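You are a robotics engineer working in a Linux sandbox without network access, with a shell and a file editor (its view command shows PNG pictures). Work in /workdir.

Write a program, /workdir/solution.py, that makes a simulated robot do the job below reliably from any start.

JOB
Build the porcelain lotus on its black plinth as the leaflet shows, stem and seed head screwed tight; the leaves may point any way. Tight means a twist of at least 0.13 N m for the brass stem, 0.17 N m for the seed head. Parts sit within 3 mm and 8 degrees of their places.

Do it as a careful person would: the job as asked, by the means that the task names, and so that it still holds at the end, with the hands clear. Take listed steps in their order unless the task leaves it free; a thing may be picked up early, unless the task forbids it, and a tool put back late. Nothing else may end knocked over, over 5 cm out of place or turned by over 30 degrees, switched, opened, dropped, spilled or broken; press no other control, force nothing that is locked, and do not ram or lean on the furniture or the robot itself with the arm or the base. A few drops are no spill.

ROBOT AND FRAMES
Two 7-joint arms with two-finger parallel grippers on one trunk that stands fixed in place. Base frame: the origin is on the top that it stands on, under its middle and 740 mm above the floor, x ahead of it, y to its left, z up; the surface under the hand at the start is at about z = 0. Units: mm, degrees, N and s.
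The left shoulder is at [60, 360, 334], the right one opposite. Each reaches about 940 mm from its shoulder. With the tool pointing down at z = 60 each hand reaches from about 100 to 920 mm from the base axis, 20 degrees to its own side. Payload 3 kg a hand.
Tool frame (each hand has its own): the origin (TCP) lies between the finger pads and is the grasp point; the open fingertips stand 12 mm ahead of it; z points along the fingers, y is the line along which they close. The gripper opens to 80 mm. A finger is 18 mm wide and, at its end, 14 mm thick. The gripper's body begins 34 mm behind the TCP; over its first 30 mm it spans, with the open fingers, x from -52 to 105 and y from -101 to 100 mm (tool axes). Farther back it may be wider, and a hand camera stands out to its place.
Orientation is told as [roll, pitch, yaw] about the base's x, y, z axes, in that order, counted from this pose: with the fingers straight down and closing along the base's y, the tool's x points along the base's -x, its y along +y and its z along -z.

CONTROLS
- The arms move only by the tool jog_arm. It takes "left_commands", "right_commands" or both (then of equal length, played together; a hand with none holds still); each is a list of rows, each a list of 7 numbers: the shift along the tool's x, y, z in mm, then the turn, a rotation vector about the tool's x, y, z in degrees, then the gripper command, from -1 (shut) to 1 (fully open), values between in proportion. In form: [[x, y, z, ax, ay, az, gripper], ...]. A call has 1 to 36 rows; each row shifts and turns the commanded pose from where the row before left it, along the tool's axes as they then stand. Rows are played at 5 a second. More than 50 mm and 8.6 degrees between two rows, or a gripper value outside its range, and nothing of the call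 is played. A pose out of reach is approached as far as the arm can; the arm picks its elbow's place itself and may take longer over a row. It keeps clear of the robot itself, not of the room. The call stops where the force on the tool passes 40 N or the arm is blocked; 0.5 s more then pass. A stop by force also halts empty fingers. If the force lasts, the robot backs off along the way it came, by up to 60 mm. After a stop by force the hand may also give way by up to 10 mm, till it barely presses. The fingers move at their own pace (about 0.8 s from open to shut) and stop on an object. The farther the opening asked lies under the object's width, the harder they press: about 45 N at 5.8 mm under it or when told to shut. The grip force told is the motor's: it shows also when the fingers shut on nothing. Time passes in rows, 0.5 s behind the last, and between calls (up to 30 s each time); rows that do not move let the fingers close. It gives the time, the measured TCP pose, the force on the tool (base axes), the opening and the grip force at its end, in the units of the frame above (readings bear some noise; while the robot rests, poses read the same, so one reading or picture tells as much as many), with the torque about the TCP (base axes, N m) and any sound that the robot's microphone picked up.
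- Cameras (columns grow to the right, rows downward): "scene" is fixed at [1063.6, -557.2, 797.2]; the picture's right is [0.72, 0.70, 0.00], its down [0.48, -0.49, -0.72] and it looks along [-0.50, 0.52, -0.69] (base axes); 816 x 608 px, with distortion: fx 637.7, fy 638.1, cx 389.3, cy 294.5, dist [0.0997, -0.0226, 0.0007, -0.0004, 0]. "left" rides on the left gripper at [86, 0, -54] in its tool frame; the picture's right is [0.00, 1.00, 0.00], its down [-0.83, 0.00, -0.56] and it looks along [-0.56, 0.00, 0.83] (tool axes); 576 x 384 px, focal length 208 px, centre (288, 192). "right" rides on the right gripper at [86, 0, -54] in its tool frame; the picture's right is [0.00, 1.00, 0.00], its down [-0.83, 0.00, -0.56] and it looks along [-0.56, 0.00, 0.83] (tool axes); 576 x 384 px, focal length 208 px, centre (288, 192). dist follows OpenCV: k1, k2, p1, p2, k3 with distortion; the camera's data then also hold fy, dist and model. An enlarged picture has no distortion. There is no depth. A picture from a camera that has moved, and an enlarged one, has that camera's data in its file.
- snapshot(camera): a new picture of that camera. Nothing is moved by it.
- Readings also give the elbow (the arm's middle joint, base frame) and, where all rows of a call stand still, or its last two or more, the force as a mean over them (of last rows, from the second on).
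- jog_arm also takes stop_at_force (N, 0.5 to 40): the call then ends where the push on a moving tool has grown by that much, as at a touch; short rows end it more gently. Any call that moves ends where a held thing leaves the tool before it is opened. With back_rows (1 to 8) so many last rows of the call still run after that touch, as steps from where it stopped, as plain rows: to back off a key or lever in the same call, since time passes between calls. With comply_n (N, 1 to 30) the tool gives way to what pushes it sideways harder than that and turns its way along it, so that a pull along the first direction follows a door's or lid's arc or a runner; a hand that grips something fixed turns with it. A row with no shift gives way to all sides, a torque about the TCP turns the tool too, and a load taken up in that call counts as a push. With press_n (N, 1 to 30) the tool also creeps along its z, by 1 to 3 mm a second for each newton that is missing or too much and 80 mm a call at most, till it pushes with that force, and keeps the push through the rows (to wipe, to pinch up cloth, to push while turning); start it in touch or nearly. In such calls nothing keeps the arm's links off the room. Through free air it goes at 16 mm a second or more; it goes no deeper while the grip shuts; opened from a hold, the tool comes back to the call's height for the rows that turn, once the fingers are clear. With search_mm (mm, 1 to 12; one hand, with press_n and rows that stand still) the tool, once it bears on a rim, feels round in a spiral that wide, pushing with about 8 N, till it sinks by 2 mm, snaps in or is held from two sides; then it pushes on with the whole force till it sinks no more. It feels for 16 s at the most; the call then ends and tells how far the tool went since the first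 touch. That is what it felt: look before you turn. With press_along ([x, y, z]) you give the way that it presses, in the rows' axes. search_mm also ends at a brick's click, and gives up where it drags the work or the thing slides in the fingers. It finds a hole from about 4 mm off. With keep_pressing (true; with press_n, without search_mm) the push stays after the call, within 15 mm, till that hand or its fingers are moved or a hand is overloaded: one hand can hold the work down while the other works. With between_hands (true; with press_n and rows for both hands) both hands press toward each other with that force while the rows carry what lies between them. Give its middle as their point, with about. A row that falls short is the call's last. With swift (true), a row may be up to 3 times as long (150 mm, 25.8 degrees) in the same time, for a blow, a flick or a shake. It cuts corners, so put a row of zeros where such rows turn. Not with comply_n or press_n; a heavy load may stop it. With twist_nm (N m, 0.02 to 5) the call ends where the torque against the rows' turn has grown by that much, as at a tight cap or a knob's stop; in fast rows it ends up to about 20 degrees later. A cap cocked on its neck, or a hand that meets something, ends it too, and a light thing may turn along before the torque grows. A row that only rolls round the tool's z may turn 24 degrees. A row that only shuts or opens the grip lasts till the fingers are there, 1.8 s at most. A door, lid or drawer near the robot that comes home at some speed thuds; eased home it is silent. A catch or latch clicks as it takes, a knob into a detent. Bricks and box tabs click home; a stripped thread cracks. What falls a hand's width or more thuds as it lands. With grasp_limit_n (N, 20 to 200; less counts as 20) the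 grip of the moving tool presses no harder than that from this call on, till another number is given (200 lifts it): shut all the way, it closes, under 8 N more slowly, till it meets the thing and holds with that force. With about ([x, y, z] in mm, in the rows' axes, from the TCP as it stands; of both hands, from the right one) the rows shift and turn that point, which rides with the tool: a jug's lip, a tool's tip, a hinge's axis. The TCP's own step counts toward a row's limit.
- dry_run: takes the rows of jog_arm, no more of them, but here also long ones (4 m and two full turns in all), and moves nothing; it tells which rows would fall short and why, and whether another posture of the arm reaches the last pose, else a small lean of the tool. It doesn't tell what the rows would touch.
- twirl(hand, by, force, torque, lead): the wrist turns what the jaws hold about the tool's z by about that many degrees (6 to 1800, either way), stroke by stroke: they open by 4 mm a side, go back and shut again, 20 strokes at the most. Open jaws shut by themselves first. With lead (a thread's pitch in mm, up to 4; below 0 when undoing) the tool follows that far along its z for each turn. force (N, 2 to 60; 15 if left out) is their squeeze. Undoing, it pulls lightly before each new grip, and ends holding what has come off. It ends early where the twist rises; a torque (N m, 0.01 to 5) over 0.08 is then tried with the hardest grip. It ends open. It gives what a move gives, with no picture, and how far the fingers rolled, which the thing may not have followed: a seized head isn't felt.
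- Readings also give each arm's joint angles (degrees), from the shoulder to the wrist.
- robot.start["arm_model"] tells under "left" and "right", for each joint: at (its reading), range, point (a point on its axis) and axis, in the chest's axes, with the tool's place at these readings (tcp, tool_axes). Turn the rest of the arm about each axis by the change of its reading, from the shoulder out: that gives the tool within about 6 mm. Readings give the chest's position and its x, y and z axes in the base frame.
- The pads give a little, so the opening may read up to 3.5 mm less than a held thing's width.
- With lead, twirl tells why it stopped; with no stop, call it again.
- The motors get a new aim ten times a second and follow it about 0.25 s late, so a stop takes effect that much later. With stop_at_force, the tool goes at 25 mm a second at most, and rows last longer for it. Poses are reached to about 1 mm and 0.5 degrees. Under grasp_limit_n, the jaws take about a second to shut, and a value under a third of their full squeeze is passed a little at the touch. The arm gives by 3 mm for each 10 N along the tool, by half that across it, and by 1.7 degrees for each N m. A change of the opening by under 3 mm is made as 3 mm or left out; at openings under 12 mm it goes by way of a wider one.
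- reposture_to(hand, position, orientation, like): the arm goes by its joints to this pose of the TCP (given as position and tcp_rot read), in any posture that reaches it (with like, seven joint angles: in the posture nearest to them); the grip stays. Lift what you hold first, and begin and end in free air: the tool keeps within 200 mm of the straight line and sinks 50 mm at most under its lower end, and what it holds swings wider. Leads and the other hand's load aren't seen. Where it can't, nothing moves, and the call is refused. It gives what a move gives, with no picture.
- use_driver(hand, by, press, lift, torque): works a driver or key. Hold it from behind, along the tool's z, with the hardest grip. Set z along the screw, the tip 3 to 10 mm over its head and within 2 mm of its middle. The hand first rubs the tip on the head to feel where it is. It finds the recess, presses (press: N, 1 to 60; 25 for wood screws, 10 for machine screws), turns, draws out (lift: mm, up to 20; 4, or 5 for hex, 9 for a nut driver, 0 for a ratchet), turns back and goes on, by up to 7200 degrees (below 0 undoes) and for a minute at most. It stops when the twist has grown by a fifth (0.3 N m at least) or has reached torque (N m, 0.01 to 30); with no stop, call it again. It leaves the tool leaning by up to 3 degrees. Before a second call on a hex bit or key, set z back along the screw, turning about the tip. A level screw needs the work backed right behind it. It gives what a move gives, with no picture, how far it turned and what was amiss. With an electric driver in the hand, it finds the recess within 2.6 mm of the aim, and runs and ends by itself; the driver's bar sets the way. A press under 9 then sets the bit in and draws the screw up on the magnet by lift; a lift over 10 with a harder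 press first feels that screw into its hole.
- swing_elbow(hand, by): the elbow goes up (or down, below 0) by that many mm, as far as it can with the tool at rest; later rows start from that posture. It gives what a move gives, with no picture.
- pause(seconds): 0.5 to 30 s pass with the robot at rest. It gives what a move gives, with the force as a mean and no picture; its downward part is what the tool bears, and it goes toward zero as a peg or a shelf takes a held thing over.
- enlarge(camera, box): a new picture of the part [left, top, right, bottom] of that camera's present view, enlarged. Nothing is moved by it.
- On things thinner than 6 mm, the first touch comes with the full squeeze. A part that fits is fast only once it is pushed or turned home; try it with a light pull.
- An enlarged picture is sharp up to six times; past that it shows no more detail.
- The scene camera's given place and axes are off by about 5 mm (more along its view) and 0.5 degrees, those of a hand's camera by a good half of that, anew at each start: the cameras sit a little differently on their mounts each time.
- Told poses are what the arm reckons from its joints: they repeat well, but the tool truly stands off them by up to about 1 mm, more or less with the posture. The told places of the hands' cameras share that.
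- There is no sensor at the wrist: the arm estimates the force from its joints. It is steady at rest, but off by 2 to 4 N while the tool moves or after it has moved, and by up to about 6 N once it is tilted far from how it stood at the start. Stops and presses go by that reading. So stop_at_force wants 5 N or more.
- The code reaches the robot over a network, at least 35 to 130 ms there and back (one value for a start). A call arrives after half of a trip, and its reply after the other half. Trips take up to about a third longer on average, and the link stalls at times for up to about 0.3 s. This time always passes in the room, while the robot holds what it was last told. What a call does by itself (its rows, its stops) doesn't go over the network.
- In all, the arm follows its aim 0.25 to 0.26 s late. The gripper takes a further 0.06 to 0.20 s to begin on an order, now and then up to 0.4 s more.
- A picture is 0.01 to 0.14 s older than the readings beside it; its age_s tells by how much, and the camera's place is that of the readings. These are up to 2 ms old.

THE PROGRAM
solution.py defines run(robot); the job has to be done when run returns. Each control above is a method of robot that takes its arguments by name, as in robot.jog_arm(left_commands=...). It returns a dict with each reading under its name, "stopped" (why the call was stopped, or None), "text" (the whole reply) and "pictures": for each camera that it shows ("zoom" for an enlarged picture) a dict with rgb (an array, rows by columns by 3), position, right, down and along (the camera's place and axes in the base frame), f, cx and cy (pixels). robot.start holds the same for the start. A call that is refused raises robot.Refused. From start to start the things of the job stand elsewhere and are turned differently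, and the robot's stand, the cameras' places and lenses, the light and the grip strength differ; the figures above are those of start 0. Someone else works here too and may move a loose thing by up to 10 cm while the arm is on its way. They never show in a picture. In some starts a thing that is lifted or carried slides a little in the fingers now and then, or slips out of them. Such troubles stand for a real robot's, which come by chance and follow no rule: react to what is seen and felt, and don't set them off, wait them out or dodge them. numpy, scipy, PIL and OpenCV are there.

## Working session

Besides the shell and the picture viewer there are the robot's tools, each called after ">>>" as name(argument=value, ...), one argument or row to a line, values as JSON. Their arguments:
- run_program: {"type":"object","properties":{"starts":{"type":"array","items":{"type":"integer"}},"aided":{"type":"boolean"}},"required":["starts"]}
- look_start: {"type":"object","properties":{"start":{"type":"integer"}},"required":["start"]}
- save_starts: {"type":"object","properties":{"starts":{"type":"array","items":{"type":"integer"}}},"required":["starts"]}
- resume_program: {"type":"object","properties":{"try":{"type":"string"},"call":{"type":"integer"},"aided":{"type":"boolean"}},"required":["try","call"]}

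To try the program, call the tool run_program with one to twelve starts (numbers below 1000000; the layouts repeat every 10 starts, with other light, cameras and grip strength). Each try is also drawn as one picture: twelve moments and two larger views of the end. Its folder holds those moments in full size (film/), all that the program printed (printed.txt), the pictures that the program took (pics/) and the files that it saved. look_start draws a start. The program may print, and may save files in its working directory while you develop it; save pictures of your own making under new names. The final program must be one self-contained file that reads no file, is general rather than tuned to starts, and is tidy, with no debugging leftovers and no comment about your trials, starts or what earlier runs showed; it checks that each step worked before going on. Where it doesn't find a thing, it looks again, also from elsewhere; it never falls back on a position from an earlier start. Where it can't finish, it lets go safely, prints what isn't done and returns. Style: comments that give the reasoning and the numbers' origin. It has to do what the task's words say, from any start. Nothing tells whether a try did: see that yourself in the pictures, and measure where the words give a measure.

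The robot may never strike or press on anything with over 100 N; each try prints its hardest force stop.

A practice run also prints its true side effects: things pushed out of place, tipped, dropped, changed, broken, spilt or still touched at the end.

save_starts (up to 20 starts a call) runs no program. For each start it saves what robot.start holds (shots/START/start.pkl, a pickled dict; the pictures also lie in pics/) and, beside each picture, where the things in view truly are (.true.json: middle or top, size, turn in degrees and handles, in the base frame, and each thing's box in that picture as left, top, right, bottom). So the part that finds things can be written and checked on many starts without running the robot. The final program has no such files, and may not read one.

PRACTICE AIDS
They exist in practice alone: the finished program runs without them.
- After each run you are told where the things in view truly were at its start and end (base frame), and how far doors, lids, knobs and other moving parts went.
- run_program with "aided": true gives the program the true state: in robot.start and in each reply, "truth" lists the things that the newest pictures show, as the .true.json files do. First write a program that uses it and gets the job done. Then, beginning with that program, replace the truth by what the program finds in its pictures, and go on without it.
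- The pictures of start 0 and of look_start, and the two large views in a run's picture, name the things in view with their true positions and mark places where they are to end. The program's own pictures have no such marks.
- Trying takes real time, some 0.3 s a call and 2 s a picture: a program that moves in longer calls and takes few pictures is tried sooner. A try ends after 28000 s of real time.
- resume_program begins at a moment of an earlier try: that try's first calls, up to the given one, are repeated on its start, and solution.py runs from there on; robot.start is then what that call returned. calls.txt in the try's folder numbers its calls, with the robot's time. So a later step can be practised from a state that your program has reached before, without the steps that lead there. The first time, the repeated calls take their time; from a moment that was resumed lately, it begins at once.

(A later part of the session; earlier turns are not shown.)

```bash
cd /workdir; cut -c1-200 runs/019_start43/log.txt | grep -v "turn \|recognise" | head -230
```

```text
[   1.4] mount right [  1.95   1.29 -10.13  -0.     0.     0.21]
[   3.4] mount left [-0.23 -2.57 -4.11  0.   -0.    0.13]
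[   3.4] == 0 stem elbows [[162.7, -355.1, 644.0], [163.1, 355.0, 644.2]]
[   3.4]   #4 fit_plinth 0.79 plinth [472.46  -7.59   0.  ] ax [ 0.   0.  57.3] yaw -0.3 TRUE [470.0, -10.0, 21.0] yaw 90.0 tilt 0
[  11.7]   grasp right [ 394.69 -229.71  165.  ] (np.float64(0.0), array([ 0., -0.,  0.]))
[  14.6]   #7 line_up 0.67 stem [ 395.83 -229.06   10.  ] ax [-0.  -0.  57.3] yaw -0.0 TRUE [395.0, -230.0, 101.0] yaw 180.0 tilt 0
[  23.6]     picked stem [ -0.36  -0.81 155.5 ] ax [ -0.1    0.3  -57.29] yaw -143.0 w 8.0 25.2
[  26.3]   #8 look_in_hand 0.56 stem [529.1   13.91 100.8 ] ax [-0.13  0.32 57.29] yaw 22.5 TRUE [529.0, 13.0, 192.0] yaw -158.0 tilt 0
[  26.3]     held stem [  0.51  -0.57 155.44] ax [ -0.19   0.21 -57.3 ] yaw -59.8 w 8.0
[  27.9]   #9 post [468.95  -8.54   0.  ] plinth [472.46  -7.59   0.  ]
[  32.4]    jog feel_foot right stopped in row 1 (right hand): the force on the tool changed [] [] [467.5, -0.0, 196.1] [-0.6, 0.9, 2.2] 8.0
[  33.4]     felt stem [  0.51  -0.57 155.1 ] ax [ -0.19   0.21 -57.3 ] yaw -59.8
[  33.4]   #10 look_in_hand 0.60 stem [468.15  -7.46  48.47] ax [ 0.59  0.12 57.3 ] yaw 22.4 TRUE [469.0, -8.0, 139.0] yaw -158.0 tilt 0
[  33.4]     held stem [  1.12  -0.56 155.22] ax [ -0.41   0.21 -57.3 ] yaw -40.2 w 8.0
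[  38.4]    jog thread right stopped in row 1 (right hand): the force on the tool changed [] [] [469.9, -9.0, 190.2] [-1.1, -0.5, -0.7] 8.0
[  38.4]   threaded base [468.77  -9.2   34.98] lowest 35.0 tcp [469.9  -9.  190.2] (np.float64(22.700000000000003), array([ 0.3, -0. , -0. ])) [-1.1, -0.5, -0.7]
[  49.5]   hold left [470.7  18.6  42. ] [-0.2, 1.4, 21.6]
[  59.9]   #11 look_at 0.63 stem [468.76  -8.45  35.67] ax [ 0.   0.  57.3] yaw 0.0 TRUE [469.0, -9.0, 126.0] yaw 157.0 tilt 0
[  69.9]   #12 look_at 0.65 stem [468.18 -10.48  34.67] ax [ 0.   0.  57.3] yaw 0.0 TRUE [469.0, -11.0, 125.0] yaw -80.0 tilt 0
[  79.7]   #13 look_at 0.63 stem [467.59 -11.92  33.88] ax [ 0.   0.  57.3] yaw 0.0 TRUE [469.0, -12.0, 124.0] yaw 45.0 tilt 0
[  89.1]   #14 look_at 0.65 stem [467.31 -13.09  33.19] ax [ 0.   0.  57.3] yaw 0.0 TRUE [468.0, -14.0, 123.0] yaw 169.0 tilt 0
[  99.8]   #15 look_at 0.66 stem [467.16 -14.48  32.6 ] ax [ 0.   0.  57.3] yaw 0.0 TRUE [468.0, -15.0, 122.0] yaw -67.0 tilt 0
[ 109.4]   #16 look_at 0.66 stem [466.97 -15.57  31.65] ax [ 0.   0.  57.3] yaw 0.0 TRUE [468.0, -16.0, 121.0] yaw 57.0 tilt 0
[ 119.7]   #17 look_at 0.67 stem [466.54 -16.58  31.03] ax [ 0.   0.  57.3] yaw 0.0 TRUE [467.0, -17.0, 121.0] yaw -146.0 tilt 0
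[ 164.8] ALL inspect lotus_plin:21/85/0 brass_stem:121/-163/0
[ 164.8]   #18 fit_plinth 0.78 plinth [467.71 -17.15   0.  ] ax [ 0.   0.  57.3] yaw 84.5 TRUE [466.0, -18.0, 21.0] yaw 85.0 tilt 0
[ 164.8]   #18 inspect 0.69 stem [467.74 -17.15  30.65] ax [ 0.   0.  57.3] yaw 0.0 TRUE [466.0, -18.0, 121.0] yaw -163.0 tilt 0
[ 164.8] == 1 bead elbows [[140.1, -347.8, 650.1], [164.0, 356.1, 643.1]]
[ 166.7]   #21 fit_plinth 0.77 plinth [469.12 -15.95   0.  ] ax [ 0.   0.  57.3] yaw 84.6 TRUE [466.0, -18.0, 21.0] yaw 85.0 tilt 0
[ 172.4]   grasp right [ 490.2  -218.83   27.5 ] (np.float64(-30.00000000001009), array([-0., 40.,  0.]))
[ 177.4]   #24 line_up 0.67 bead [ 490.42 -218.8    10.  ] ax [ 0.   0.  57.3] yaw 0.0 TRUE [490.0, -220.0, 19.0] yaw 90.0 tilt 0
[ 186.8]     picked bead [-11.26  -0.    13.4 ] ax [ 37.06   0.   -43.7 ] yaw 29.9 w 17.1 24.8
[ 188.9]   #25 look_in_hand 0.68 bead [520.53 -48.34 239.38] ax [-0.43  0.46 57.29] yaw -2.4 TRUE [521.0, -49.0, 246.0] yaw 88.0 tilt 1
[ 188.9]     held bead [-9.97  0.11 11.68] ax [ 37.24  -0.03 -43.55] yaw 29.8 w 17.1
[ 191.0]   #26 post [465.88 -17.11   0.  ] plinth [469.12 -15.95   0.  ]
[ 192.7]   #27 look_in_hand 0.64 bead [465.18 -17.7  223.75] ax [-0.02  0.   57.3 ] yaw -2.4 TRUE [465.0, -19.0, 231.0] yaw 88.0 tilt 0
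[ 192.7]     held bead [-10.     0.11  11.72] ax [ 37.19  -0.09 -43.59] yaw 29.7 w 17.1
[ 200.5]   threaded base [465.91 -17.28 103.99] lowest 103.9 tcp [465.9 -17.4 119.4] (np.float64(-32.3), array([-0. , 40.7, -0. ])) [2.9, -2.4, 2.7]
[ 205.8] ALL inspect lotus_plin:21/85/0 stem_bead:55/90/0 brass_stem:121/-163/0
[ 205.8]   #28 fit_plinth 0.78 plinth [467.41 -17.07   0.  ] ax [ 0.   0.  57.3] yaw 84.4 TRUE [466.0, -18.0, 21.0] yaw 85.0 tilt 0
[ 205.8]   #28 inspect 0.57 bead [466.91 -17.07  46.08] ax [ 0.   0.  57.3] yaw 0.0 TRUE [466.0, -18.0, 55.0] yaw 90.0 tilt 0
[ 205.8] == 2 large leaf elbows [[136.1, -348.9, 652.0], [164.0, 356.1, 643.1]]
[ 207.7]   #31 fit_plinth 0.77 plinth [468.91 -15.94   0.  ] ax [ 0.   0.  57.3] yaw 84.5 TRUE [466.0, -18.0, 21.0] yaw 85.0 tilt 0
[ 212.8]   grasp right [ 610.6  -278.53   27.5 ] (np.float64(-82.51014620283746), array([ 0., 40.,  0.]))
[ 218.0]   #34 line_up 0.68 large leaf [ 610.23 -279.52   10.  ] ax [-0.   0.  57.3] yaw -93.3 TRUE [609.0, -326.0, 17.0] yaw -92.0 tilt 0
[ 226.6]     picked large leaf [-11.23   0.11  13.03] ax [ 36.83  -0.38 -43.89] yaw -12.2 w 17.1 24.6
[ 229.6]   #35 look_in_hand 0.69 leaf's hub [528.94  -3.58 239.33] ax [-0.32 -0.75 57.29] yaw -0.4 TRUE [576.0, -5.0, 244.0] yaw 1.0 tilt 0
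[ 229.6]     held large leaf [-10.09   0.18  11.19] ax [ 37.18  -0.57 -43.6 ] yaw -12.7 w 17.1
[ 230.9]   #36 post [465.2  -16.69   0.  ] plinth [468.91 -15.94   0.  ]
[ 232.4]   #37 look_in_hand 0.68 leaf's hub [465.01 -16.96 222.65] ax [-0.04 -0.52 57.3 ] yaw 0.0 TRUE [512.0, -17.0, 228.0] yaw 1.0 tilt 0
[ 232.4]     held large leaf [-9.97  0.25 11.21] ax [ 36.87  -0.86 -43.85] yaw -13.5 w 17.1
[ 240.2]   threaded base [465.58 -17.76 104.6 ] lowest 104.3 tcp [465.2 -17.8 119.6] (np.float64(10.812349324392187), array([-1.16, 40.2 , -0.  ])) [3.2, 0.6, 1.7]
[ 246.5] ALL inspect lotus_plin:21/85/0 large_lotu:68/0/4 stem_bead:55/90/0 brass_stem:121/-163/0
[ 246.5]   #38 fit_plinth 0.68 plinth [467.33 -17.06   0.  ] ax [ 0.   0.  57.3] yaw 84.5 TRUE [466.0, -18.0, 21.0] yaw 85.0 tilt 0
[ 246.5]   #38 inspect 0.51 large leaf [467.65 -17.06  63.72] ax [ 0.   0.  57.3] yaw -3.9 TRUE [513.0, -19.0, 68.0] yaw 0.0 tilt 4
[ 246.5] == 3 bead elbows [[136.1, -347.9, 652.0], [164.0, 356.1, 643.1]]
[ 248.8]   #41 fit_plinth 0.64 plinth [468.79 -15.78   0.  ] ax [ 0.   0.  57.3] yaw 84.6 TRUE [466.0, -18.0, 21.0] yaw 85.0 tilt 0
[ 255.1]   grasp right [ 587.96 -438.49   12.  ] (np.float64(-88.9155315207517), array([0., 0., 0.]))
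[ 260.4]   #44 line_up 0.66 bead [ 587.07 -447.47    9.  ] ax [-0.72 57.29 -0.  ] yaw 90.8 TRUE [587.0, -439.0, 9.0] yaw 1.0 tilt 90
[ 269.0]     picked bead [-8.47  0.05  3.1 ] ax [57.29 -0.32  0.  ] yaw 179.7 w 16.7 25.4
[ 272.2]   #45 look_in_hand 0.73 bead [487.61 -78.63 246.51] ax [-13.29  42.14  36.48] yaw 107.9 TRUE [486.0, -72.0, 251.0] yaw 62.0 tilt 129
[ 272.2]     held bead [-8.25  0.05  2.13] ax [57.29  0.1   0.06] yaw -179.8 w 16.7
[ 274.2]   #46 post [466.3  -17.27   0.  ] plinth [468.79 -15.78   0.  ]
[ 277.5]   #47 look_in_hand 0.75 bead [466.17 -16.94 222.23] ax [ 0.31  0.48 57.29] yaw 108.1 TRUE [465.0, -16.0, 231.0] yaw 74.0 tilt 180
[ 277.5]     held bead [-8.4   0.05  2.17] ax [57.28  0.15  0.28] yaw -179.6 w 16.7
[ 282.2]    jog thread right stopped in row 1 (right hand): the force on the tool changed [] [] [466.2, -19.4, 219.9] [-0.2, 2.2, 1.0] 16.7
[ 286.4]    jog thread right stopped in row 1 (right hand): the force on the tool changed [] [] [465.6, -18.5, 219.7] [0.4, 1.1, 0.9] 16.7
[ 289.6]    jog thread right stopped in row 1 (right hand): the force on the tool changed [] [] [466.8, -20.6, 205.6] [1.0, 0.2, 2.0] 16.7
[ 293.0]    jog thread right stopped in row 1 (right hand): the force on the tool changed [] [] [467.1, -20.5, 205.5] [0.8, 2.6, 1.7] 16.7
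[ 296.5]    jog thread right stopped in row 1 (right hand): the force on the tool changed [] [] [466.9, -20.3, 205.5] [0.8, 2.1, 1.5] 16.7
[ 300.7]    jog thread right stopped in row 1 (right hand): the force on the tool changed [] [] [467.1, -21.4, 205.3] [1.0, 3.1, -0.3] 16.7
[ 303.3]    jog thread right stopped in row 1 (right hand): the force on the tool changed [] [] [467.3, -20.3, 205.5] [0.5, 0.7, 1.4] 16.7
[ 307.5]    jog thread right stopped in row 1 (right hand): the force on the tool changed [] [] [466.5, -20.3, 205.7] [0.3, 1.5, -0.2] 16.7
[ 314.1]   threaded base [466.78 -18.72 126.1 ] lowest 126.0 tcp [467.4 -20.8 134.5] (np.float64(-72.19999999999999), array([ 0., 90.,  0.])) [0.3, 1.8, 1.4]
[ 321.1] ALL inspect lotus_plin:21/85/0 large_lotu:68/0/4 stem_bead:88/65/176 stem_bead:55/90/0 brass_stem:121/-163/0
[ 321.1]   #48 fit_plinth 0.65 plinth [467.32 -16.8    0.  ] ax [ 0.   0.  57.3] yaw 84.5 TRUE [466.0, -18.0, 21.0] yaw 85.0 tilt 0
[ 321.1]   #48 inspect 0.51 bead [467.93 -16.8   78.41] ax [ 0.   0.  57.3] yaw 0.0 TRUE [466.0, -18.0, 88.0] yaw 65.0 tilt 176
[ 321.1] == 4 small leaf elbows [[138.2, -349.0, 651.0], [164.0, 356.1, 643.1]]
[ 323.2]   #51 fit_plinth 0.62 plinth [468.96 -15.75   0.  ] ax [ 0.   0.  57.3] yaw 84.6 TRUE [466.0, -18.0, 21.0] yaw 85.0 tilt 0
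[ 328.1]   grasp right [ 510.49 -283.66   27.5 ] (np.float64(-76.62336743001345), array([ 0., 40., -0.]))
[ 333.1]   #54 line_up 0.66 small leaf [ 510.17 -284.59   10.  ] ax [-0.  -0.  57.3] yaw -86.5 TRUE [513.0, -320.0, 17.0] yaw -86.0 tilt 0
[ 342.6]     picked small leaf [-10.89  -0.05  13.57] ax [ 36.83   0.15 -43.89] yaw -9.5 w 17.1 25.0
[ 345.4]   #55 look_in_hand 0.66 leaf's hub [528.44  -5.92 239.12] ax [-0.11 -0.89 57.29] yaw 0.2 TRUE [564.0, -7.0, 244.0] yaw 1.0 tilt 0
[ 345.4]     held small leaf [-9.91  0.2  11.87] ax [ 37.05  -0.59 -43.7 ] yaw -11.3 w 17.1
[ 346.7]   #56 post [465.14 -16.87   0.  ] plinth [468.96 -15.75   0.  ]
[ 348.2]   #57 look_in_hand 0.67 leaf's hub [464.49 -16.78 223.09] ax [ 0.34 -3.68 57.18] yaw 0.6 TRUE [501.0, -18.0, 228.0] yaw 1.0 tilt 0
[ 348.2]     held small leaf [-9.78  0.81 11.7 ] ax [ 37.21  -3.52 -43.43] yaw -18.8 w 17.1
[ 355.2]    jog thread right stopped in row 3 (right hand): the force on the tool changed [] [] [465.8, -16.4, 114.0] [-0.4, -0.4, 1.7] 17.1
[ 355.2]   threaded base [465.61 -16.54  98.73] lowest 96.0 tcp [465.8 -16.4 114. ] (np.float64(8.065339496440657), array([-3.72, 40.64, -0.  ])) [-0.4, -0.4, 1.7]
[ 360.1] ALL inspect lotus_plin:21/85/0 large_lotu:68/-1/4 stem_bead:88/64/176 small_lotu:101/0/5 stem_bead:55/90/1 brass_stem:121/-163/0
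[ 360.1]   #58 fit_plinth 0.66 plinth [467.39 -17.08   0.  ] ax [ 0.   0.  57.3] yaw 84.5 TRUE [466.0, -18.0, 21.0] yaw 85.0 tilt 0
[ 360.1]   #58 inspect 0.55 small leaf [467.67 -17.08  96.74] ax [ 0.   0.  57.3] yaw -4.6 TRUE [502.0, -18.0, 101.0] yaw 0.0 tilt 5
[ 360.1] == 5 bead elbows [[135.9, -348.1, 651.0], [164.0, 356.1, 643.1]]
[ 362.4]   #61 fit_plinth 0.63 plinth [468.83 -15.6    0.  ] ax [ 0.   0.  57.3] yaw 84.6 TRUE [466.0, -18.0, 21.0] yaw 85.0 tilt 0
[ 368.1]   grasp right [ 619.87 -218.42   27.5 ] (np.float64(-30.00000000001043), array([-0., 40., -0.]))
[ 372.4]   #64 line_up 0.67 bead [ 620.25 -218.47   10.  ] ax [ 0.   0.  57.3] yaw 0.0 TRUE [620.0, -220.0, 19.0] yaw 90.0 tilt 0
[ 382.9]     picked bead [-11.32   0.02  13.22] ax [ 36.75  -0.08 -43.96] yaw 29.7 w 17.5 25.0
[ 384.4]   #65 look_in_hand 0.71 bead [520.61 -46.68 240.1 ] ax [-0.27 -0.04 57.3 ] yaw -2.0 TRUE [521.0, -48.0, 247.0] yaw 88.0 tilt 0
[ 384.4]     held bead [-10.32   0.11  11.35] ax [ 36.94  -0.11 -43.8 ] yaw 29.7 w 17.5
[ 385.8]   #66 post [465.49 -16.65   0.  ] plinth [468.83 -15.6    0.  ]
[ 387.2]   #67 look_in_hand 0.62 bead [465.98 -15.9  223.1 ] ax [-0.36 -1.5  57.28] yaw -2.0 TRUE [466.0, -17.0, 230.0] yaw 88.0 tilt 0
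[ 387.2]     held bead [-10.02   0.49  11.35] ax [ 36.38  -1.44 -44.24] yaw 26.0 w 17.5
[ 393.3]   threaded base [465.75 -17.22 112.56] lowest 112.1 tcp [465.3 -17.  127.7] (np.float64(-32.01003474288861), array([-1.84, 39.51,  0.  ])) [0.6, 0.2, 5.1]
[ 399.2] ALL inspect lotus_plin:21/85/0 stem_bead:120/89/4 large_lotu:68/-1/4 stem_bead:88/64/176 small_lotu:101/-1/4 stem_bead:55/90/1 brass_stem:121/-163/0
[ 399.2]   #68 fit_plinth 0.64 plinth [467.37 -16.89   0.  ] ax [ 0.   0.  57.3] yaw 84.5 TRUE [466.0, -18.0, 21.0] yaw 85.0 tilt 0
[ 399.2]   #68 inspect 0.56 bead [467.72 -16.89 111.  ] ax [ 0.   0.  57.3] yaw 0.0 TRUE [466.0, -18.0, 120.0] yaw 89.0 tilt 4
[ 399.2] == 6 sepal ring elbows [[137.1, -347.9, 650.9], [164.0, 356.1, 643.1]]
[ 401.2]   #71 fit_plinth 0.62 plinth [468.79 -15.76   0.  ] ax [ 0.   0.  57.3] yaw 84.7 TRUE [466.0, -18.0, 21.0] yaw 85.0 tilt 0
[ 406.3]   grasp right [ 409.25 -393.03   27.5 ] (np.float64(0.0), array([-0.,  0.,  0.]))
[ 409.9]   #74 line_up 0.66 sepal ring [ 408.04 -393.92   10.  ] ax [ 0.   0.  57.3] yaw 51.5 TRUE [408.0, -397.0, 16.0] yaw -92.0 tilt 0
[ 418.4]     picked sepal ring [ 0.5 -0.  18.2] ax [ -0.1   0.  -57.3] yaw 51.6 w 16.3 25.5
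[ 421.8]   #75 look_in_hand 0.49 sepal ring [518.28  16.51 237.61] ax [-3.84 -2.2  57.12] yaw 82.5 TRUE [520.0, 13.0, 242.0] yaw -60.0 tilt 0
[ 421.8]     held sepal ring [ 0.28 -0.07 16.87] ax [  4.53   0.25 -57.12] yaw 56.2 w 16.3
[ 423.1]   #76 post [465.07 -17.08   0.  ] plinth [468.79 -15.76   0.  ]
[ 425.4]   #77 look_in_hand 0.41 sepal ring [465.31 -15.85 223.54] ax [-4.41 -1.89 57.1 ] yaw 82.5 TRUE [467.0, -19.0, 228.0] yaw -60.0 tilt 0
[ 425.4]     held sepal ring [ 0.64 -0.17 16.33] ax [  4.58   0.82 -57.11] yaw 69.8 w 16.3
[ 432.5]   threaded base [465.15 -17.53 163.88] lowest 163.7 tcp [466.7 -18.8 180.1] (np.float64(-36.937721950503885), array([ 0.9,  4.8, -0. ])) [2.4, -2.8, 2.6]
[ 437.2] ALL inspect lotus_plin:21/85/0 stem_bead:120/89/4 large_lotu:68/-1/4 stem_bead:88/64/176 small_lotu:101/-1/4 stem_bead:55/90/1 sepal_ring:135/-130/4 brass_stem:121/-163/0
[ 437.2]   #78 fit_plinth 0.65 plinth [467.41 -16.69   0.  ] ax [ 0.   0.  57.3] yaw 84.5 TRUE [466.0, -18.0, 21.0] yaw 85.0 tilt 0
[ 437.2]   #78 inspect 0.56 sepal ring [467.73 -16.69 128.92] ax [ 0.   0.  57.3] yaw 14.5 TRUE [464.0, -21.0, 135.0] yaw -130.0 tilt 4
[ 437.2] == 7 widest ring elbows [[136.0, -348.0, 650.9], [164.0, 356.1, 643.1]]
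[ 439.3]   #81 fit_plinth 0.64 plinth [468.79 -15.68   0.  ] ax [ 0.   0.  57.3] yaw 84.6 TRUE [466.0, -18.0, 21.0] yaw 85.0 tilt 0
[ 444.6]   grasp left [379.54 388.31  30.5 ] (np.float64(0.0), array([ 0., -0.,  0.]))
[ 448.4]   #84 line_up 0.68 widest ring [378.8  388.43  10.  ] ax [-0.  -0.  57.3] yaw 2.8 TRUE [380.0, 388.0, 32.0] yaw -177.0 tilt 0
[ 457.6]     picked widest ring [-0.63  0.   20.2 ] ax [  0.1  -0.  -57.3] yaw 2.8 w 17.1 25.3
[ 460.4]   #85 look_in_hand 0.46 widest ring [530.26 -24.48 235.91] ax [-1.87 -0.05 57.27] yaw -5.2 TRUE [530.0, -25.0, 257.0] yaw 175.0 tilt 0
[ 460.4]     held widest ring [-1.45 -0.08 19.09] ax [  1.69  -0.39 -57.27] yaw -17.4 w 17.1
[ 461.8]   #86 post [466.48 -17.64   0.  ] plinth [468.79 -15.68   0.  ]
[ 463.2]   #87 look_in_hand 0.44 widest ring [466.36 -17.94 223.01] ax [-1.71  0.27 57.27] yaw -5.7 TRUE [466.0, -18.0, 243.0] yaw 175.0 tilt 0
[ 463.2]     held widest ring [-1.09 -0.12 18.77] ax [  1.77   0.08 -57.28] yaw 23.4 w 17.1
[ 468.9]   threaded base [466.26 -18.27 161.53] lowest 161.3 tcp [465.2 -18.  180.3] (np.float64(-8.199999999999989), array([ 0.,  0., -0.])) [-0.7, 0.5, -0.1]
[ 473.2] ALL inspect lotus_plin:21/85/0 stem_bead:119/89/4 large_lotu:68/-1/4 stem_bead:87/64/176 small_lotu:101/-1/4 stem_bead:55/90/1 sepal_ring:134/-129/4 widest_pet:162/175/4 brass_stem:121/-163/0
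[ 473.2]   #88 fit_plinth 0.64 plinth [466.09 -18.02   0.  ] ax [ 0.   0.  57.3] yaw 85.1 TRUE [466.0, -18.0, 21.0] yaw 85.0 tilt 0
[ 473.2]   #88 inspect 0.50 widest ring [466.63 -18.02 140.26] ax [ 0.   0.  57.3] yaw 42.6 TRUE [467.0, -18.0, 162.0] yaw 175.0 tilt 4
[ 473.2] == 8 wide ring elbows [[164.9, -363.1, 642.9], [140.0, 344.0, 649.9]]
[ 475.5]   #91 fit_plinth 0.59 plinth [468.72 -15.75   0.  ] ax [ 0.   0.  57.3] yaw 84.6 TRUE [466.0, -18.0, 21.0] yaw 85.0 tilt 0
[ 480.3]   grasp left [594.69 225.49  30.5 ] (np.float64(0.0), array([-0., -0.,  0.]))
[ 485.3]   #94 line_up 0.70 wide ring [594.21 225.51  10.  ] ax [-0.   0.  57.3] yaw 10.0 TRUE [595.0, 225.0, 30.0] yaw 100.0 tilt 0
[ 494.1]     picked wide ring [-0.41 -0.   20.6 ] ax [  0.    0.  -57.3] yaw -14.0 w 16.7 25.6
[ 496.1]   #95 look_in_hand 0.40 wide ring [528.72  -7.08 233.72] ax [-0.91 -0.66 57.28] yaw 18.2 TRUE [528.0, -8.0, 254.0] yaw 107.0 tilt 0
[ 496.1]     held wide ring [-1.2  -0.18 21.33] ax [  0.92  -0.7  -57.29] yaw -46.7 w 16.7
[ 497.4]   #96 post [466.19 -18.03   0.  ] plinth [468.72 -15.75   0.  ]
[ 498.9]   #97 look_in_hand 0.42 wide ring [466.44 -17.66 224.71] ax [-1.42 -1.94 57.25] yaw 18.8 TRUE [466.0, -19.0, 243.0] yaw 107.0 tilt 0
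[ 498.9]     held wide ring [-1.    0.41 19.76] ax [  1.85  -1.45 -57.26] yaw -68.0 w 16.7
[ 503.1]   threaded base [466.15 -17.53 160.11] lowest 160.3 tcp [465.7 -17.5 179.9] (np.float64(5.819549930539608), array([-1.4,  1.6, -0. ])) [0.1, 2.3, 0.7]
[ 508.6] ALL inspect lotus_plin:21/85/0 stem_bead:119/89/4 large_lotu:68/-1/4 stem_bead:87/64/176 small_lotu:101/-1/4 stem_bead:55/90/1 sepal_ring:134/-129/4 widest_pet:162/175/4 wide_petal:175/106/4 
[ 508.6]   #98 fit_plinth 0.64 plinth [466.04 -18.2    0.  ] ax [ 0.   0.  57.3] yaw 85.0 TRUE [466.0, -18.0, 21.0] yaw 85.0 tilt 0
[ 508.6]   #98 inspect 0.55 wide ring [467.2  -18.2  155.46] ax [ 0.   0.  57.3] yaw 16.0 TRUE [467.0, -18.0, 175.0] yaw 106.0 tilt 4
[ 508.6] == 9 narrow ring elbows [[164.9, -363.1, 642.9], [140.1, 344.0, 650.1]]
[ 510.8]   #101 fit_plinth 0.62 plinth [468.81 -15.83   0.  ] ax [ 0.   0.  57.3] yaw 84.6 TRUE [466.0, -18.0, 21.0] yaw 85.0 tilt 0
[ 515.5]   grasp left [567.24 430.93  23.34] (np.float64(0.0), array([-5.31, -2.16,  0.  ]))
[ 519.8]   #104 line_up 0.65 narrow ring [567.9  429.17   0.95] ax [-2.13  5.31 57.01] yaw 20.2 TRUE [568.0, 432.0, 17.0] yaw 72.0 tilt 6
[ 528.9]     picked narrow ring [ 0.17 -0.05 22.67] ax [  0.43   0.12 -57.29] yaw 50.8 w 16.7 24.9
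[ 531.5]   #105 look_in_hand 0.47 narrow ring [527.85  -1.88 231.79] ax [-2.55 -1.79 57.21] yaw 33.8 TRUE [527.0, -1.0, 248.0] yaw 85.0 tilt 1
[ 531.5]     held narrow ring [-0.8   0.36 22.84] ax [  3.09  -1.21 -57.21] yaw -22.3 w 16.7
[ 532.8]   #106 post [466.1  -17.77   0.  ] plinth [468.81 -15.83   0.  ]
[ 534.4]   #107 look_in_hand 0.44 narrow ring [465.32 -17.71 223.26] ax [-2.62 -2.56 57.19] yaw 33.6 TRUE [465.0, -17.0, 239.0] yaw 85.0 tilt 1
[ 534.4]     held narrow ring [-0.34  0.55 22.4 ] ax [  3.25  -1.98 -57.18] yaw -44.1 w 16.7
[ 539.8]   threaded base [466.31 -17.69 171.01] lowest 170.0 tcp [467.2 -17.3 193.4] (np.float64(12.254736214702575), array([-1.9,  3.3,  0. ])) [-0.2, 1.6, 2.1]
[ 544.1] ALL inspect lotus_plin:21/85/0 stem_bead:119/89/4 large_lotu:68/-1/4 stem_bead:87/64/176 small_lotu:101/-1/4 stem_bead:55/90/1 sepal_ring:134/-129/4 widest_pet:162/175/4 wide_petal:175/106/4 
[ 544.1]   #108 fit_plinth 0.66 plinth [465.9  -18.02   0.  ] ax [ 0.   0.  57.3] yaw 85.1 TRUE [466.0, -18.0, 21.0] yaw 85.0 tilt 0
[ 544.1]   #108 inspect 0.50 narrow ring [466.59 -18.02 170.33] ax [ 0.   0.  57.3] yaw 34.0 TRUE [467.0, -17.0, 186.0] yaw 84.0 tilt 4
[ 544.1] == 10 smallest ring elbows [[164.9, -363.1, 642.9], [141.1, 344.0, 649.9]]
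[ 546.3]   #111 fit_plinth 0.62 plinth [468.78 -15.76   0.  ] ax [ 0.   0.  57.3] yaw 84.6 TRUE [466.0, -18.0, 21.0] yaw 85.0 tilt 0
[ 552.0]   grasp left [474.7  205.38  36.  ] (np.float64(-0.345807965163516), array([ 0., -0., -0.]))
[ 556.8]   #114 line_up 0.65 smallest ring [474.64 205.86  10.  ] ax [-0.  -0.  57.3] yaw 28.9 TRUE [475.0, 205.0, 22.0] yaw 90.0 tilt 0
[ 564.9]     picked smallest ring [ 0.16  0.05 26.4 ] ax [  0.   -0.1 -57.3] yaw -150.8 w 56.6 18.8
[ 566.5]   #115 look_in_hand 0.52 smallest ring [523.42  10.76 228.46] ax [-0.91 -4.27 57.13] yaw 57.5 TRUE [523.0, 9.0, 240.0] yaw 116.0 tilt 0
[ 566.5]     held smallest ring [-0.63  0.96 26.21] ax [  2.72  -3.18 -57.15] yaw -67.7 w 56.6
[ 567.8]   #116 post [466.13 -17.95   0.  ] plinth [468.78 -15.76   0.  ]
[ 569.3]   #117 look_in_hand 0.54 smallest ring [466.53 -17.85 222.59] ax [-1.69 -4.37 57.11] yaw 56.4 TRUE [466.0, -20.0, 234.0] yaw 116.0 tilt 0
[ 569.3]     held smallest ring [-1.08  0.8  26.14] ax [  3.49  -3.04 -57.12] yaw -52.3 w 56.6
[ 579.7]    jog thread left stopped in row 1 (left hand): the force on the tool changed  [] [] [465.7, -17.5, 222.2] [-1.4, 1.2, 0.8] 56.6
[ 944.6]    jog thread left stopped in row 1 (left hand): the force on the tool changed  [] [] [465.8, -17.6, 222.2] [-0.6, 0.5, 1.8] 56.6
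[2617.3]   threaded base [465.41 -17.25 190.34] lowest 191.6 tcp [465.6 -16.5 216.5] (np.float64(23.692028283519562), array([-3.1,  3.4,  0. ])) [0.3, 2.2, -0.8]
[2621.8] ALL inspect lotus_plin:21/85/0 stem_bead:119/87/4 large_lotu:69/-3/4 stem_bead:87/62/176 small_lotu:101/-3/4 stem_bead:55/89/2 sepal_ring:134/-132/4 widest_pet:162/172/4 wide_petal:175/101/4 
[2621.8]   #118 fit_plinth 0.66 plinth [465.96 -18.44   0.  ] ax [ 0.   0.  57.3] yaw 85.0 TRUE [466.0, -18.0, 21.0] yaw 85.0 tilt 0
[2621.8]   #118 inspect 0.51 smallest ring [466.81 -18.44 184.8 ] ax [ 0.   0.  57.3] yaw 55.4 TRUE [467.0, -18.0, 197.0] yaw 115.0 tilt 4
[2621.8] == 11 seed head elbows [[164.9, -363.1, 642.9], [141.0, 344.0, 650.0]]
[2624.1]   #121 fit_plinth 0.61 plinth [468.54 -15.68   0.  ] ax [ 0.   0.  57.3] yaw 84.6 TRUE [466.0, -18.0, 21.0] yaw 85.0 tilt 0
[2629.8]   grasp left [543.82 342.25  34.  ] (np.float64(0.0), array([0., 0., 0.]))
[2633.4]   #124 line_up 0.68 seed head [543.09 342.46  10.  ] ax [ 0.  -0.  57.3] yaw 13.2 TRUE [544.0, 342.0, 23.0] yaw 116.0 tilt 0
[2644.4]     picked seed head [-0.09  0.   23.8 ] ax [ -0.   -0.  -57.3] yaw -90.0 w 25.8 25.4
[2646.6]   #125 look_in_hand 0.62 seed head [524.17   7.22 231.19] ax [-0.38  0.13 57.29] yaw 35.1 TRUE [524.0, 7.0, 244.0] yaw 138.0 tilt 0
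[2646.6]     held seed head [-0.51 -0.06 23.41] ax [  0.46   0.19 -57.3 ] yaw 89.3 w 25.8
[2647.9]   #126 post [466.03 -17.88   0.  ] plinth [468.54 -15.68   0.  ]
[2649.4]   #127 look_in_hand 0.66 seed head [466.12 -17.62 222.71] ax [-0.86 -0.35 57.3 ] yaw 35.2 TRUE [466.0, -18.0, 235.0] yaw 138.0 tilt 1
[2649.4]     held seed head [-0.75  0.02 23.53] ax [  0.6    0.06 -57.31] yaw -19.8 w 25.8
[2653.5]    jog thread left stopped in row 1 (left hand): the force on the tool changed  [] [] [465.3, -18.3, 231.5] [-0.6, 1.9, 2.4] 25.8
[2653.5]   threaded base [465.99 -17.99 207.97] lowest 207.0 tcp [465.3 -18.3 231.5] (np.float64(22.69999999999999), array([0., 0., 0.])) [-0.6, 1.9, 2.4]
[2664.1]   hold right [462.6 -72.6  42.4] [0.5, 2.0, 21.5]
[2668.4]   #128 look_at 0.66 seed head [465.65 -18.24 207.52] ax [ 0.   0.  57.3] yaw 42.5 TRUE [466.0, -18.0, 220.0] yaw 94.0 tilt 0
[2678.6]   #129 look_at 0.64 seed head [465.49 -18.48 206.74] ax [ 0.   0.  57.3] yaw 31.7 TRUE [466.0, -18.0, 219.0] yaw -174.0 tilt 0
[2678.6] ALL stroke lotus_plin:20/85/0 stem_bead:119/87/4 large_lotu:68/-3/4 stem_bead:87/62/176 small_lotu:101/-3/4 stem_bead:55/89/2 sepal_ring:134/-132/4 widest_pet:162/172/4 wide_petal:175/101/4 n
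[2690.2]   #130 look_at 0.64 seed head [465.34 -18.28 205.39] ax [ 0.   0.  57.3] yaw 21.0 TRUE [466.0, -18.0, 218.0] yaw -82.0 tilt 0
[2690.2] ALL stroke lotus_plin:20/85/0 stem_bead:119/87/4 large_lotu:68/-3/4 stem_bead:87/62/176 small_lotu:101/-3/4 stem_bead:55/89/2 sepal_ring:134/-132/4 widest_pet:162/172/4 wide_petal:175/101/4 n
[2701.1]   #131 look_at 0.66 seed head [464.9  -17.65 204.72] ax [ 0.   0.  57.3] yaw 10.3 TRUE [465.0, -18.0, 217.0] yaw 10.0 tilt 0
[2701.1] ALL stroke lotus_plin:20/85/0 stem_bead:119/87/4 large_lotu:68/-2/4 stem_bead:87/63/176 small_lotu:101/-2/4 stem_bead:55/89/2 sepal_ring:134/-131/4 widest_pet:162/172/4 wide_petal:175/102/4 n
[2712.0]   #132 look_at 0.67 seed head [464.97 -17.61 203.29] ax [ 0.   0.  57.3] yaw -0.0 TRUE [465.0, -18.0, 216.0] yaw 103.0 tilt 0
[2712.0] ALL stroke lotus_plin:20/85/0 stem_bead:119/87/4 large_lotu:68/-2/4 stem_bead:87/63/176 small_lotu:101/-2/4 stem_bead:55/89/2 sepal_ring:134/-131/4 widest_pet:162/172/4 wide_petal:175/102/4 n
[2723.0]   #133 look_at 0.68 seed head [464.78 -17.64 202.73] ax [ 0.   0.  57.3] yaw 40.8 TRUE [465.0, -18.0, 215.0] yaw -165.0 tilt 0
[2723.0] ALL stroke lotus_plin:20/85/0 stem_bead:120/87/4 large_lotu:69/-2/4 stem_bead:88/63/176 small_lotu:101/-2/4 stem_bead:55/89/2 sepal_ring:135/-131/4 widest_pet:162/172/4 wide_petal:175/102/4 n
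[2734.0]   #134 look_at 0.69 seed head [464.88 -17.05 201.64] ax [ 0.   0.  57.3] yaw 29.9 TRUE [465.0, -17.0, 215.0] yaw -73.0 tilt 0
[2734.0] ALL stroke lotus_plin:20/86/0 stem_bead:120/88/4 large_lotu:69/-2/4 stem_bead:88/63/176 small_lotu:101/-2/4 stem_bead:55/90/2 sepal_ring:135/-131/4 widest_pet:162/173/4 wide_petal:175/102/4 n
[2743.4]   #135 look_at 0.68 seed head [464.69 -17.2  200.86] ax [ 0.   0.  57.3] yaw 27.8 TRUE [465.0, -17.0, 214.0] yaw 28.0 tilt 0
[2743.4] ALL stroke lotus_plin:20/86/0 stem_bead:119/87/3 large_lotu:69/-2/3 stem_bead:87/63/177 small_lotu:102/-2/3 stem_bead:55/89/3 sepal_ring:134/-131/3 widest_pet:162/172/3 wide_petal:175/101/2 n
[2754.4]   #136 look_at 0.68 seed head [464.8  -17.34 200.54] ax [ 0.   0.  57.3] yaw 17.2 TRUE [465.0, -17.0, 213.0] yaw -85.0 tilt 0
[2754.4] ALL stroke lotus_plin:20/86/0 stem_bead:119/87/2 large_lotu:70/-3/2 stem_bead:87/62/178 small_lotu:102/-2/2 stem_bead:55/89/2 sepal_ring:134/-131/2 widest_pet:162/172/2 wide_petal:175/100/2 n
[2761.3]   #137 look_at 0.67 seed head [464.68 -17.2  200.57] ax [ 0.   0.  57.3] yaw 45.1 TRUE [465.0, -17.0, 213.0] yaw -109.0 tilt 0
[2761.3] ALL stroke lotus_plin:20/86/0 stem_bead:119/87/2 large_lotu:70/-3/2 stem_bead:87/62/178 small_lotu:102/-2/2 stem_bead:55/89/2 sepal_ring:134/-132/2 widest_pet:162/171/1 wide_petal:175/100/1 n
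[2770.8]   #138 look_at 0.66 seed head [464.7  -17.26 200.3 ] ax [ 0.   0.  57.3] yaw 25.8 TRUE [465.0, -17.0, 213.0] yaw -180.0 tilt 0
[2770.8] ALL stroke lotus_plin:20/86/0 stem_bead:119/87/1 large_lotu:70/-3/1 stem_bead:87/62/179 small_lotu:102/-3/1 stem_bead:55/89/1 sepal_ring:134/-132/1 widest_pet:162/171/1 wide_petal:175/99/1 na
[2778.2]   #139 look_at 0.68 seed head [464.81 -17.32 200.28] ax [ 0.   0.  57.3] yaw 8.3 TRUE [465.0, -17.0, 213.0] yaw 163.0 tilt 0
[2778.2] ALL stroke lotus_plin:20/86/0 stem_bead:119/87/1 large_lotu:70/-3/1 stem_bead:87/62/179 small_lotu:103/-3/1 stem_bead:55/88/1 sepal_ring:134/-132/1 widest_pet:162/171/1 wide_petal:175/99/0 na
[2785.2]   #140 look_at 0.68 seed head [465.25 -17.03 199.84] ax [ 0.   0.  57.3] yaw 46.0 TRUE [465.0, -17.0, 213.0] yaw 149.0 tilt 0
[2785.2] ALL stroke lotus_plin:20/86/0 stem_bead:119/87/1 large_lotu:71/-3/1 stem_bead:87/62/179 small_lotu:103/-3/1 stem_bead:55/88/1 sepal_ring:134/-132/1 widest_pet:162/170/1 wide_petal:174/99/0 na
[2790.6]   #141 look_at 0.66 seed head [465.11 -16.92 199.63] ax [ 0.   0.  57.3] yaw 36.8 TRUE [465.0, -17.0, 213.0] yaw 140.0 tilt 0
[2790.6] ALL stroke lotus_plin:20/86/0 stem_bead:119/87/1 large_lotu:71/-3/1 stem_bead:87/62/179 small_lotu:103/-3/1 stem_bead:55/88/1 sepal_ring:134/-132/1 widest_pet:162/170/1 wide_petal:174/98/0 na
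[2797.6]   #142 look_at 0.66 seed head [465.15 -17.17 199.73] ax [ 0.   0.  57.3] yaw 36.8 TRUE [465.0, -17.0, 213.0] yaw 140.0 tilt 0
[2797.6] ALL stroke lotus_plin:20/86/0 stem_bead:119/87/0 large_lotu:71/-3/0 stem_bead:87/62/180 small_lotu:103/-3/0 stem_bead:55/88/0 sepal_ring:134/-132/0 widest_pet:162/170/0 wide_petal:174/98/0 na
[2809.9] ALL inspect lotus_plin:21/86/0 stem_bead:119/87/0 large_lotu:71/-3/0 stem_bead:87/62/180 small_lotu:103/-3/0 stem_bead:55/88/0 sepal_ring:134/-132/0 widest_pet:162/170/0 wide_petal:175/98/0 n
[2809.9]   #143 fit_plinth 0.67 plinth [464.81 -17.31   0.  ] ax [ 0.   0.  57.3] yaw 85.8 TRUE [465.0, -17.0, 21.0] yaw 86.0 tilt 0
[2809.9]   #143 inspect 0.80 seed head [464.94 -17.31 200.  ] ax [ 0.   0.  57.3] yaw 36.7 TRUE [465.0, -17.0, 213.0] yaw 140.0 tilt 0
[2812.0] END
```

View /workdir/runs/019_start43/film.png

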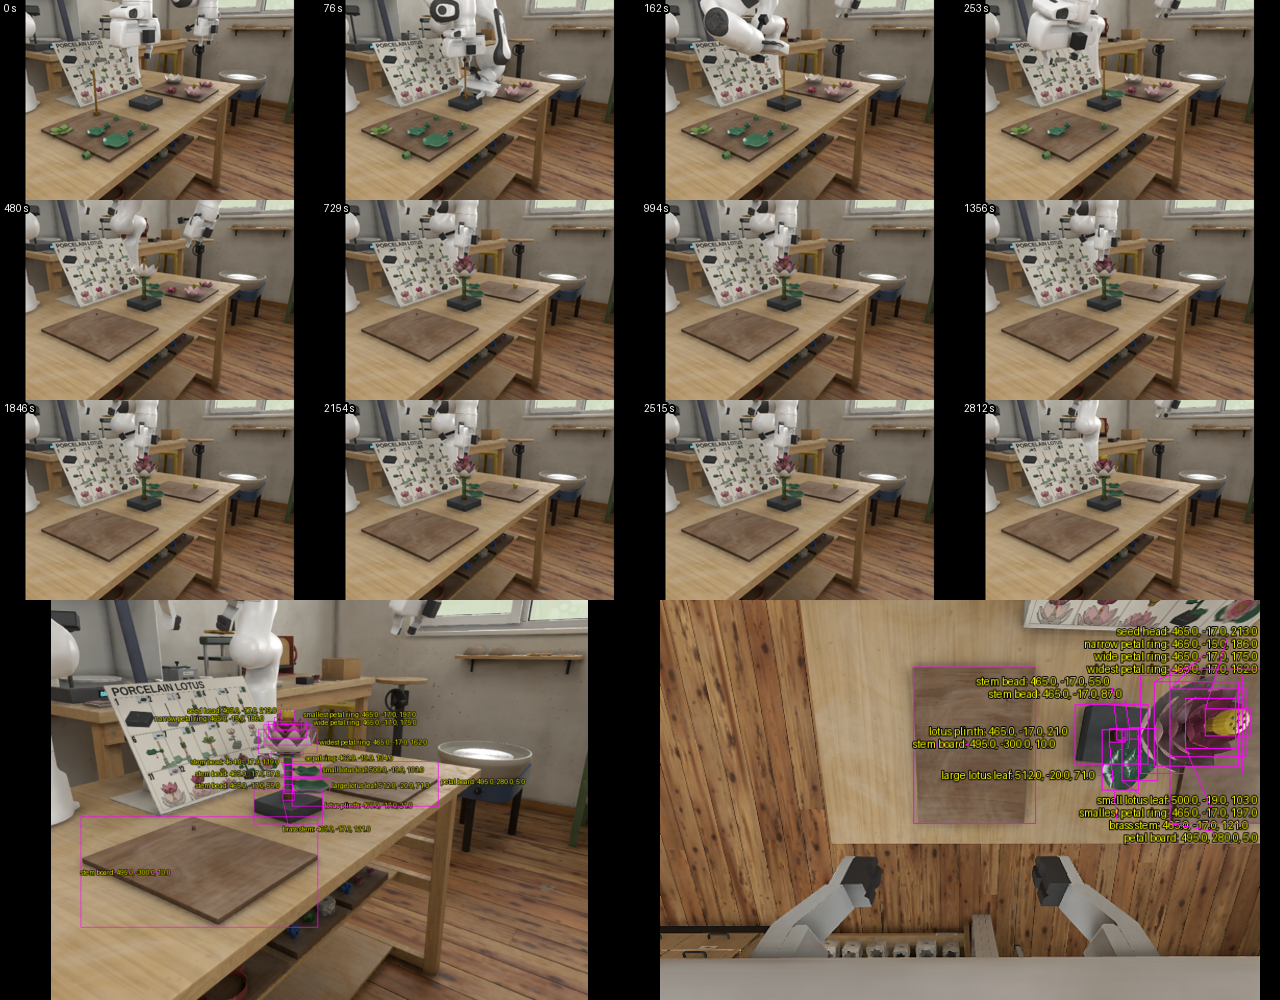

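```bash
cd /workdir; grep "ALL" runs/019_start43/log.txt | sed 's/stem_bead:[^ ]* //g; s/large_lotu:[^ ]* //; s/small_lotu:[^ ]* //; s/ALL//' | tail -21 | cut -c1-220; grep "turn " runs/019_start43/log.txt | tail -18 | cut -c1-150
```

```text
[ 399.2]  inspect lotus_plin:21/85/0 brass_stem:121/-163/0
[ 437.2]  inspect lotus_plin:21/85/0 sepal_ring:135/-130/4 brass_stem:121/-163/0
[ 473.2]  inspect lotus_plin:21/85/0 sepal_ring:134/-129/4 widest_pet:162/175/4 brass_stem:121/-163/0
[ 508.6]  inspect lotus_plin:21/85/0 sepal_ring:134/-129/4 widest_pet:162/175/4 wide_petal:175/106/4 brass_stem:121/-163/0
[ 544.1]  inspect lotus_plin:21/85/0 sepal_ring:134/-129/4 widest_pet:162/175/4 wide_petal:175/106/4 narrow_pet:186/84/4 brass_stem:121/-163/0
[2621.8]  inspect lotus_plin:21/85/0 sepal_ring:134/-132/4 widest_pet:162/172/4 wide_petal:175/101/4 narrow_pet:186/73/4 smallest_p:197/115/4 brass_stem:121/-163/0
[2678.6]  stroke lotus_plin:20/85/0 sepal_ring:134/-132/4 widest_pet:162/172/4 wide_petal:175/101/4 narrow_pet:186/73/4 smallest_p:197/115/4 brass_stem:121/-163/0 seed_head:219/-174/0
[2690.2]  stroke lotus_plin:20/85/0 sepal_ring:134/-132/4 widest_pet:162/172/4 wide_petal:175/101/4 narrow_pet:186/73/4 smallest_p:197/115/4 brass_stem:121/-163/0 seed_head:218/-82/0
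[2701.1]  stroke lotus_plin:20/85/0 sepal_ring:134/-131/4 widest_pet:162/172/4 wide_petal:175/102/4 narrow_pet:186/74/4 smallest_p:197/115/4 brass_stem:121/-162/0 seed_head:217/10/0
[2712.0]  stroke lotus_plin:20/85/0 sepal_ring:134/-131/4 widest_pet:162/172/4 wide_petal:175/102/4 narrow_pet:186/74/4 smallest_p:197/115/4 brass_stem:121/-162/0 seed_head:216/103/0
[2723.0]  stroke lotus_plin:20/85/0 sepal_ring:135/-131/4 widest_pet:162/172/4 wide_petal:175/102/4 narrow_pet:187/74/4 smallest_p:198/115/4 brass_stem:121/-162/0 seed_head:215/-165/0
[2734.0]  stroke lotus_plin:20/86/0 sepal_ring:135/-131/4 widest_pet:162/173/4 wide_petal:175/102/4 narrow_pet:187/74/4 smallest_p:198/115/4 brass_stem:121/-162/0 seed_head:215/-73/0
[2743.4]  stroke lotus_plin:20/86/0 sepal_ring:134/-131/3 widest_pet:162/172/3 wide_petal:175/101/2 narrow_pet:186/73/2 smallest_p:197/115/2 brass_stem:121/-162/0 seed_head:214/28/0
[2754.4]  stroke lotus_plin:20/86/0 sepal_ring:134/-131/2 widest_pet:162/172/2 wide_petal:175/100/2 narrow_pet:186/72/1 smallest_p:197/113/1 brass_stem:121/-162/0 seed_head:213/-85/0
[2761.3]  stroke lotus_plin:20/86/0 sepal_ring:134/-132/2 widest_pet:162/171/1 wide_petal:175/100/1 narrow_pet:186/72/1 smallest_p:197/113/1 brass_stem:121/-162/0 seed_head:213/-109/0
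[2770.8]  stroke lotus_plin:20/86/0 sepal_ring:134/-132/1 widest_pet:162/171/1 wide_petal:175/99/1 narrow_pet:186/71/1 smallest_p:197/112/1 brass_stem:121/-162/0 seed_head:213/-180/0
[2778.2]  stroke lotus_plin:20/86/0 sepal_ring:134/-132/1 widest_pet:162/171/1 wide_petal:175/99/0 narrow_pet:186/70/0 smallest_p:197/111/0 brass_stem:121/-162/0 seed_head:213/163/0
[2785.2]  stroke lotus_plin:20/86/0 sepal_ring:134/-132/1 widest_pet:162/170/1 wide_petal:174/99/0 narrow_pet:186/70/0 smallest_p:197/110/0 brass_stem:121/-162/0 seed_head:213/149/0
[2790.6]  stroke lotus_plin:20/86/0 sepal_ring:134/-132/1 widest_pet:162/170/1 wide_petal:174/98/0 narrow_pet:186/70/0 smallest_p:197/110/0 brass_stem:121/-162/0 seed_head:213/140/0
[2797.6]  stroke lotus_plin:20/86/0 sepal_ring:134/-132/0 widest_pet:162/170/0 wide_petal:174/98/0 narrow_pet:186/70/0 smallest_p:197/110/0 brass_stem:121/-162/0 seed_head:213/140/0
[2809.9]  inspect lotus_plin:21/86/0 sepal_ring:134/-132/0 widest_pet:162/170/0 wide_petal:175/98/0 narrow_pet:186/70/0 smallest_p:197/110/0 brass_stem:121/-162/0 seed_head:213/140/0
[ 136.2]     turn right 24 T [-0.03, 0.16, -0.17] F [2.3, 2.1, 2.4] 25.1 23.6 [465.4 -23.5  46.1]
[ 142.8]     turn right 24 T [0.08, 0.16, 0.13] F [5.8, 2.7, 1.7] 24.9 23.2 [465.  -21.3  45.2]
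[ 149.1]     turn right 24 T [-0.12, 0.11, -0.13] F [3.9, 1.0, 2.5] 25.2 23.2 [465.3 -20.8  45.1]
[2655.5]     turn left 45 T [-0.07, 0.22, -0.25] F [1.7, -0.9, 1.2] 24.8 25.8 [465.2 -17.5 231. ]
[2674.6]     turn left 268 T [-0.39, 0.22, -0.15] F [2.8, 1.6, 3.3] 25.4 25.5 [466.5 -18.5 230.4]
[2685.6]     turn left 268 T [-0.22, -0.09, -0.1] F [3.7, -2.2, 0.6] 25.4 25.5 [466.7 -18.5 230.1]
[2697.1]     turn left 268 T [-0.36, 0.04, -0.15] F [3.1, -3.7, 0.9] 25.2 25.5 [466.7 -18.  228.6]
[2707.9]     turn left 268 T [-0.14, -0.01, -0.14] F [-0.2, 0.2, 3.3] 25.5 25.5 [465.8 -17.5 228.1]
[2719.1]     turn left 268 T [-0.31, 0.14, -0.03] F [1.0, 0.5, 2.2] 25.3 25.8 [465.7 -17.2 226.7]
[2730.0]     turn left 268 T [-0.37, 0.06, -0.23] F [2.6, -1.2, 0.7] 24.8 25.8 [465.6 -17.8 225.4]
[2739.2]     turn left 268 T [-0.46, 0.17, 0.19] F [0.6, 0.9, 3.5] 24.5 26.2 [465.4 -17.1 224.8]
[2750.4]     turn left 268 T [-0.47, 0.1, -0.04] F [0.5, 0.2, 4.1] 24.7 25.8 [465.1 -16.9 224.9]
[2759.2]     turn left 25 T [-0.32, 0.05, 0.07] F [-2.1, 4.0, 1.3] 24.4 25.5 [465.5 -16.8 225. ]
[2766.8]     turn left 270 T [-0.38, 0.08, 0.06] F [-0.5, 1.1, 3.2] 25.2 25.8 [465.3 -17.3 225. ]
[2775.8]     turn left 25 T [-0.28, 0.25, 0.22] F [6.0, -1.0, 0.9] 24.6 25.5 [464.4 -16.8 223.7]
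[2783.2]     turn left 25 T [-0.33, 0.11, 0.03] F [-1.7, 4.4, 2.4] 25.2 26.2 [463.8 -17.7 224.3]
[2788.6]     turn left 25 T [-0.26, -0.02, 0.13] F [1.2, -2.3, 0.6] 25.2 25.8 [465.7 -16.4 224. ]
[2795.6]     turn left 25 T [-0.4, 0.13, 0.27] F [0.3, 0.8, 0.6] 24.9 25.8 [465.2 -16.7 223.3]
```

```bash
cd /workdir; for s in 40 42 44; do echo $s; grep "ALL" runs/019_start$s/log.txt | sed 's/stem_bead:[^ ]* //g; s/large_lotu:[^ ]* //; s/small_lotu:[^ ]* //; s/ALL//' | tail -4 | cut -c1-220; done; cat runs/019_start43/printed.txt
```

```text
40
[ 603.5]  inspect lotus_plin:21/80/0 sepal_ring:135/-161/4 widest_pet:22/-116/0 brass_stem:121/-168/0
[ 646.8]  inspect lotus_plin:21/80/0 sepal_ring:135/-160/4 widest_pet:162/35/4 brass_stem:121/-168/0
[ 681.3]  inspect lotus_plin:21/80/0 sepal_ring:135/-160/4 widest_pet:162/35/4 wide_petal:175/101/4 brass_stem:121/-168/0
[ 718.8]  inspect lotus_plin:21/80/0 sepal_ring:134/-160/4 widest_pet:162/35/4 wide_petal:175/101/4 narrow_pet:186/79/4 brass_stem:121/-168/0
42
[ 421.9]  inspect lotus_plin:21/90/0 sepal_ring:135/-126/4 brass_stem:121/-157/0
[ 459.1]  inspect lotus_plin:21/90/0 sepal_ring:135/-127/4 widest_pet:162/89/4 brass_stem:121/-157/0
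[ 498.9]  inspect lotus_plin:21/90/0 sepal_ring:134/-127/4 widest_pet:162/89/4 wide_petal:175/112/4 brass_stem:121/-157/0
[ 539.5]  inspect lotus_plin:21/90/0 sepal_ring:134/-127/4 widest_pet:162/89/4 wide_petal:175/112/4 narrow_pet:187/-167/4 brass_stem:121/-157/0
44
[ 484.5]  inspect lotus_plin:21/90/0 sepal_ring:135/-54/4 brass_stem:121/-156/0
[ 522.4]  inspect lotus_plin:21/90/0 sepal_ring:134/-55/4 widest_pet:162/-44/4 brass_stem:121/-156/0
[ 563.1]  inspect lotus_plin:21/90/0 sepal_ring:134/-55/4 widest_pet:162/-44/4 wide_petal:175/114/4 brass_stem:121/-156/0
[ 602.7]  inspect lotus_plin:21/90/0 sepal_ring:134/-55/4 widest_pet:162/-44/4 wide_petal:175/113/4 narrow_pet:186/90/4 brass_stem:121/-156/0
```

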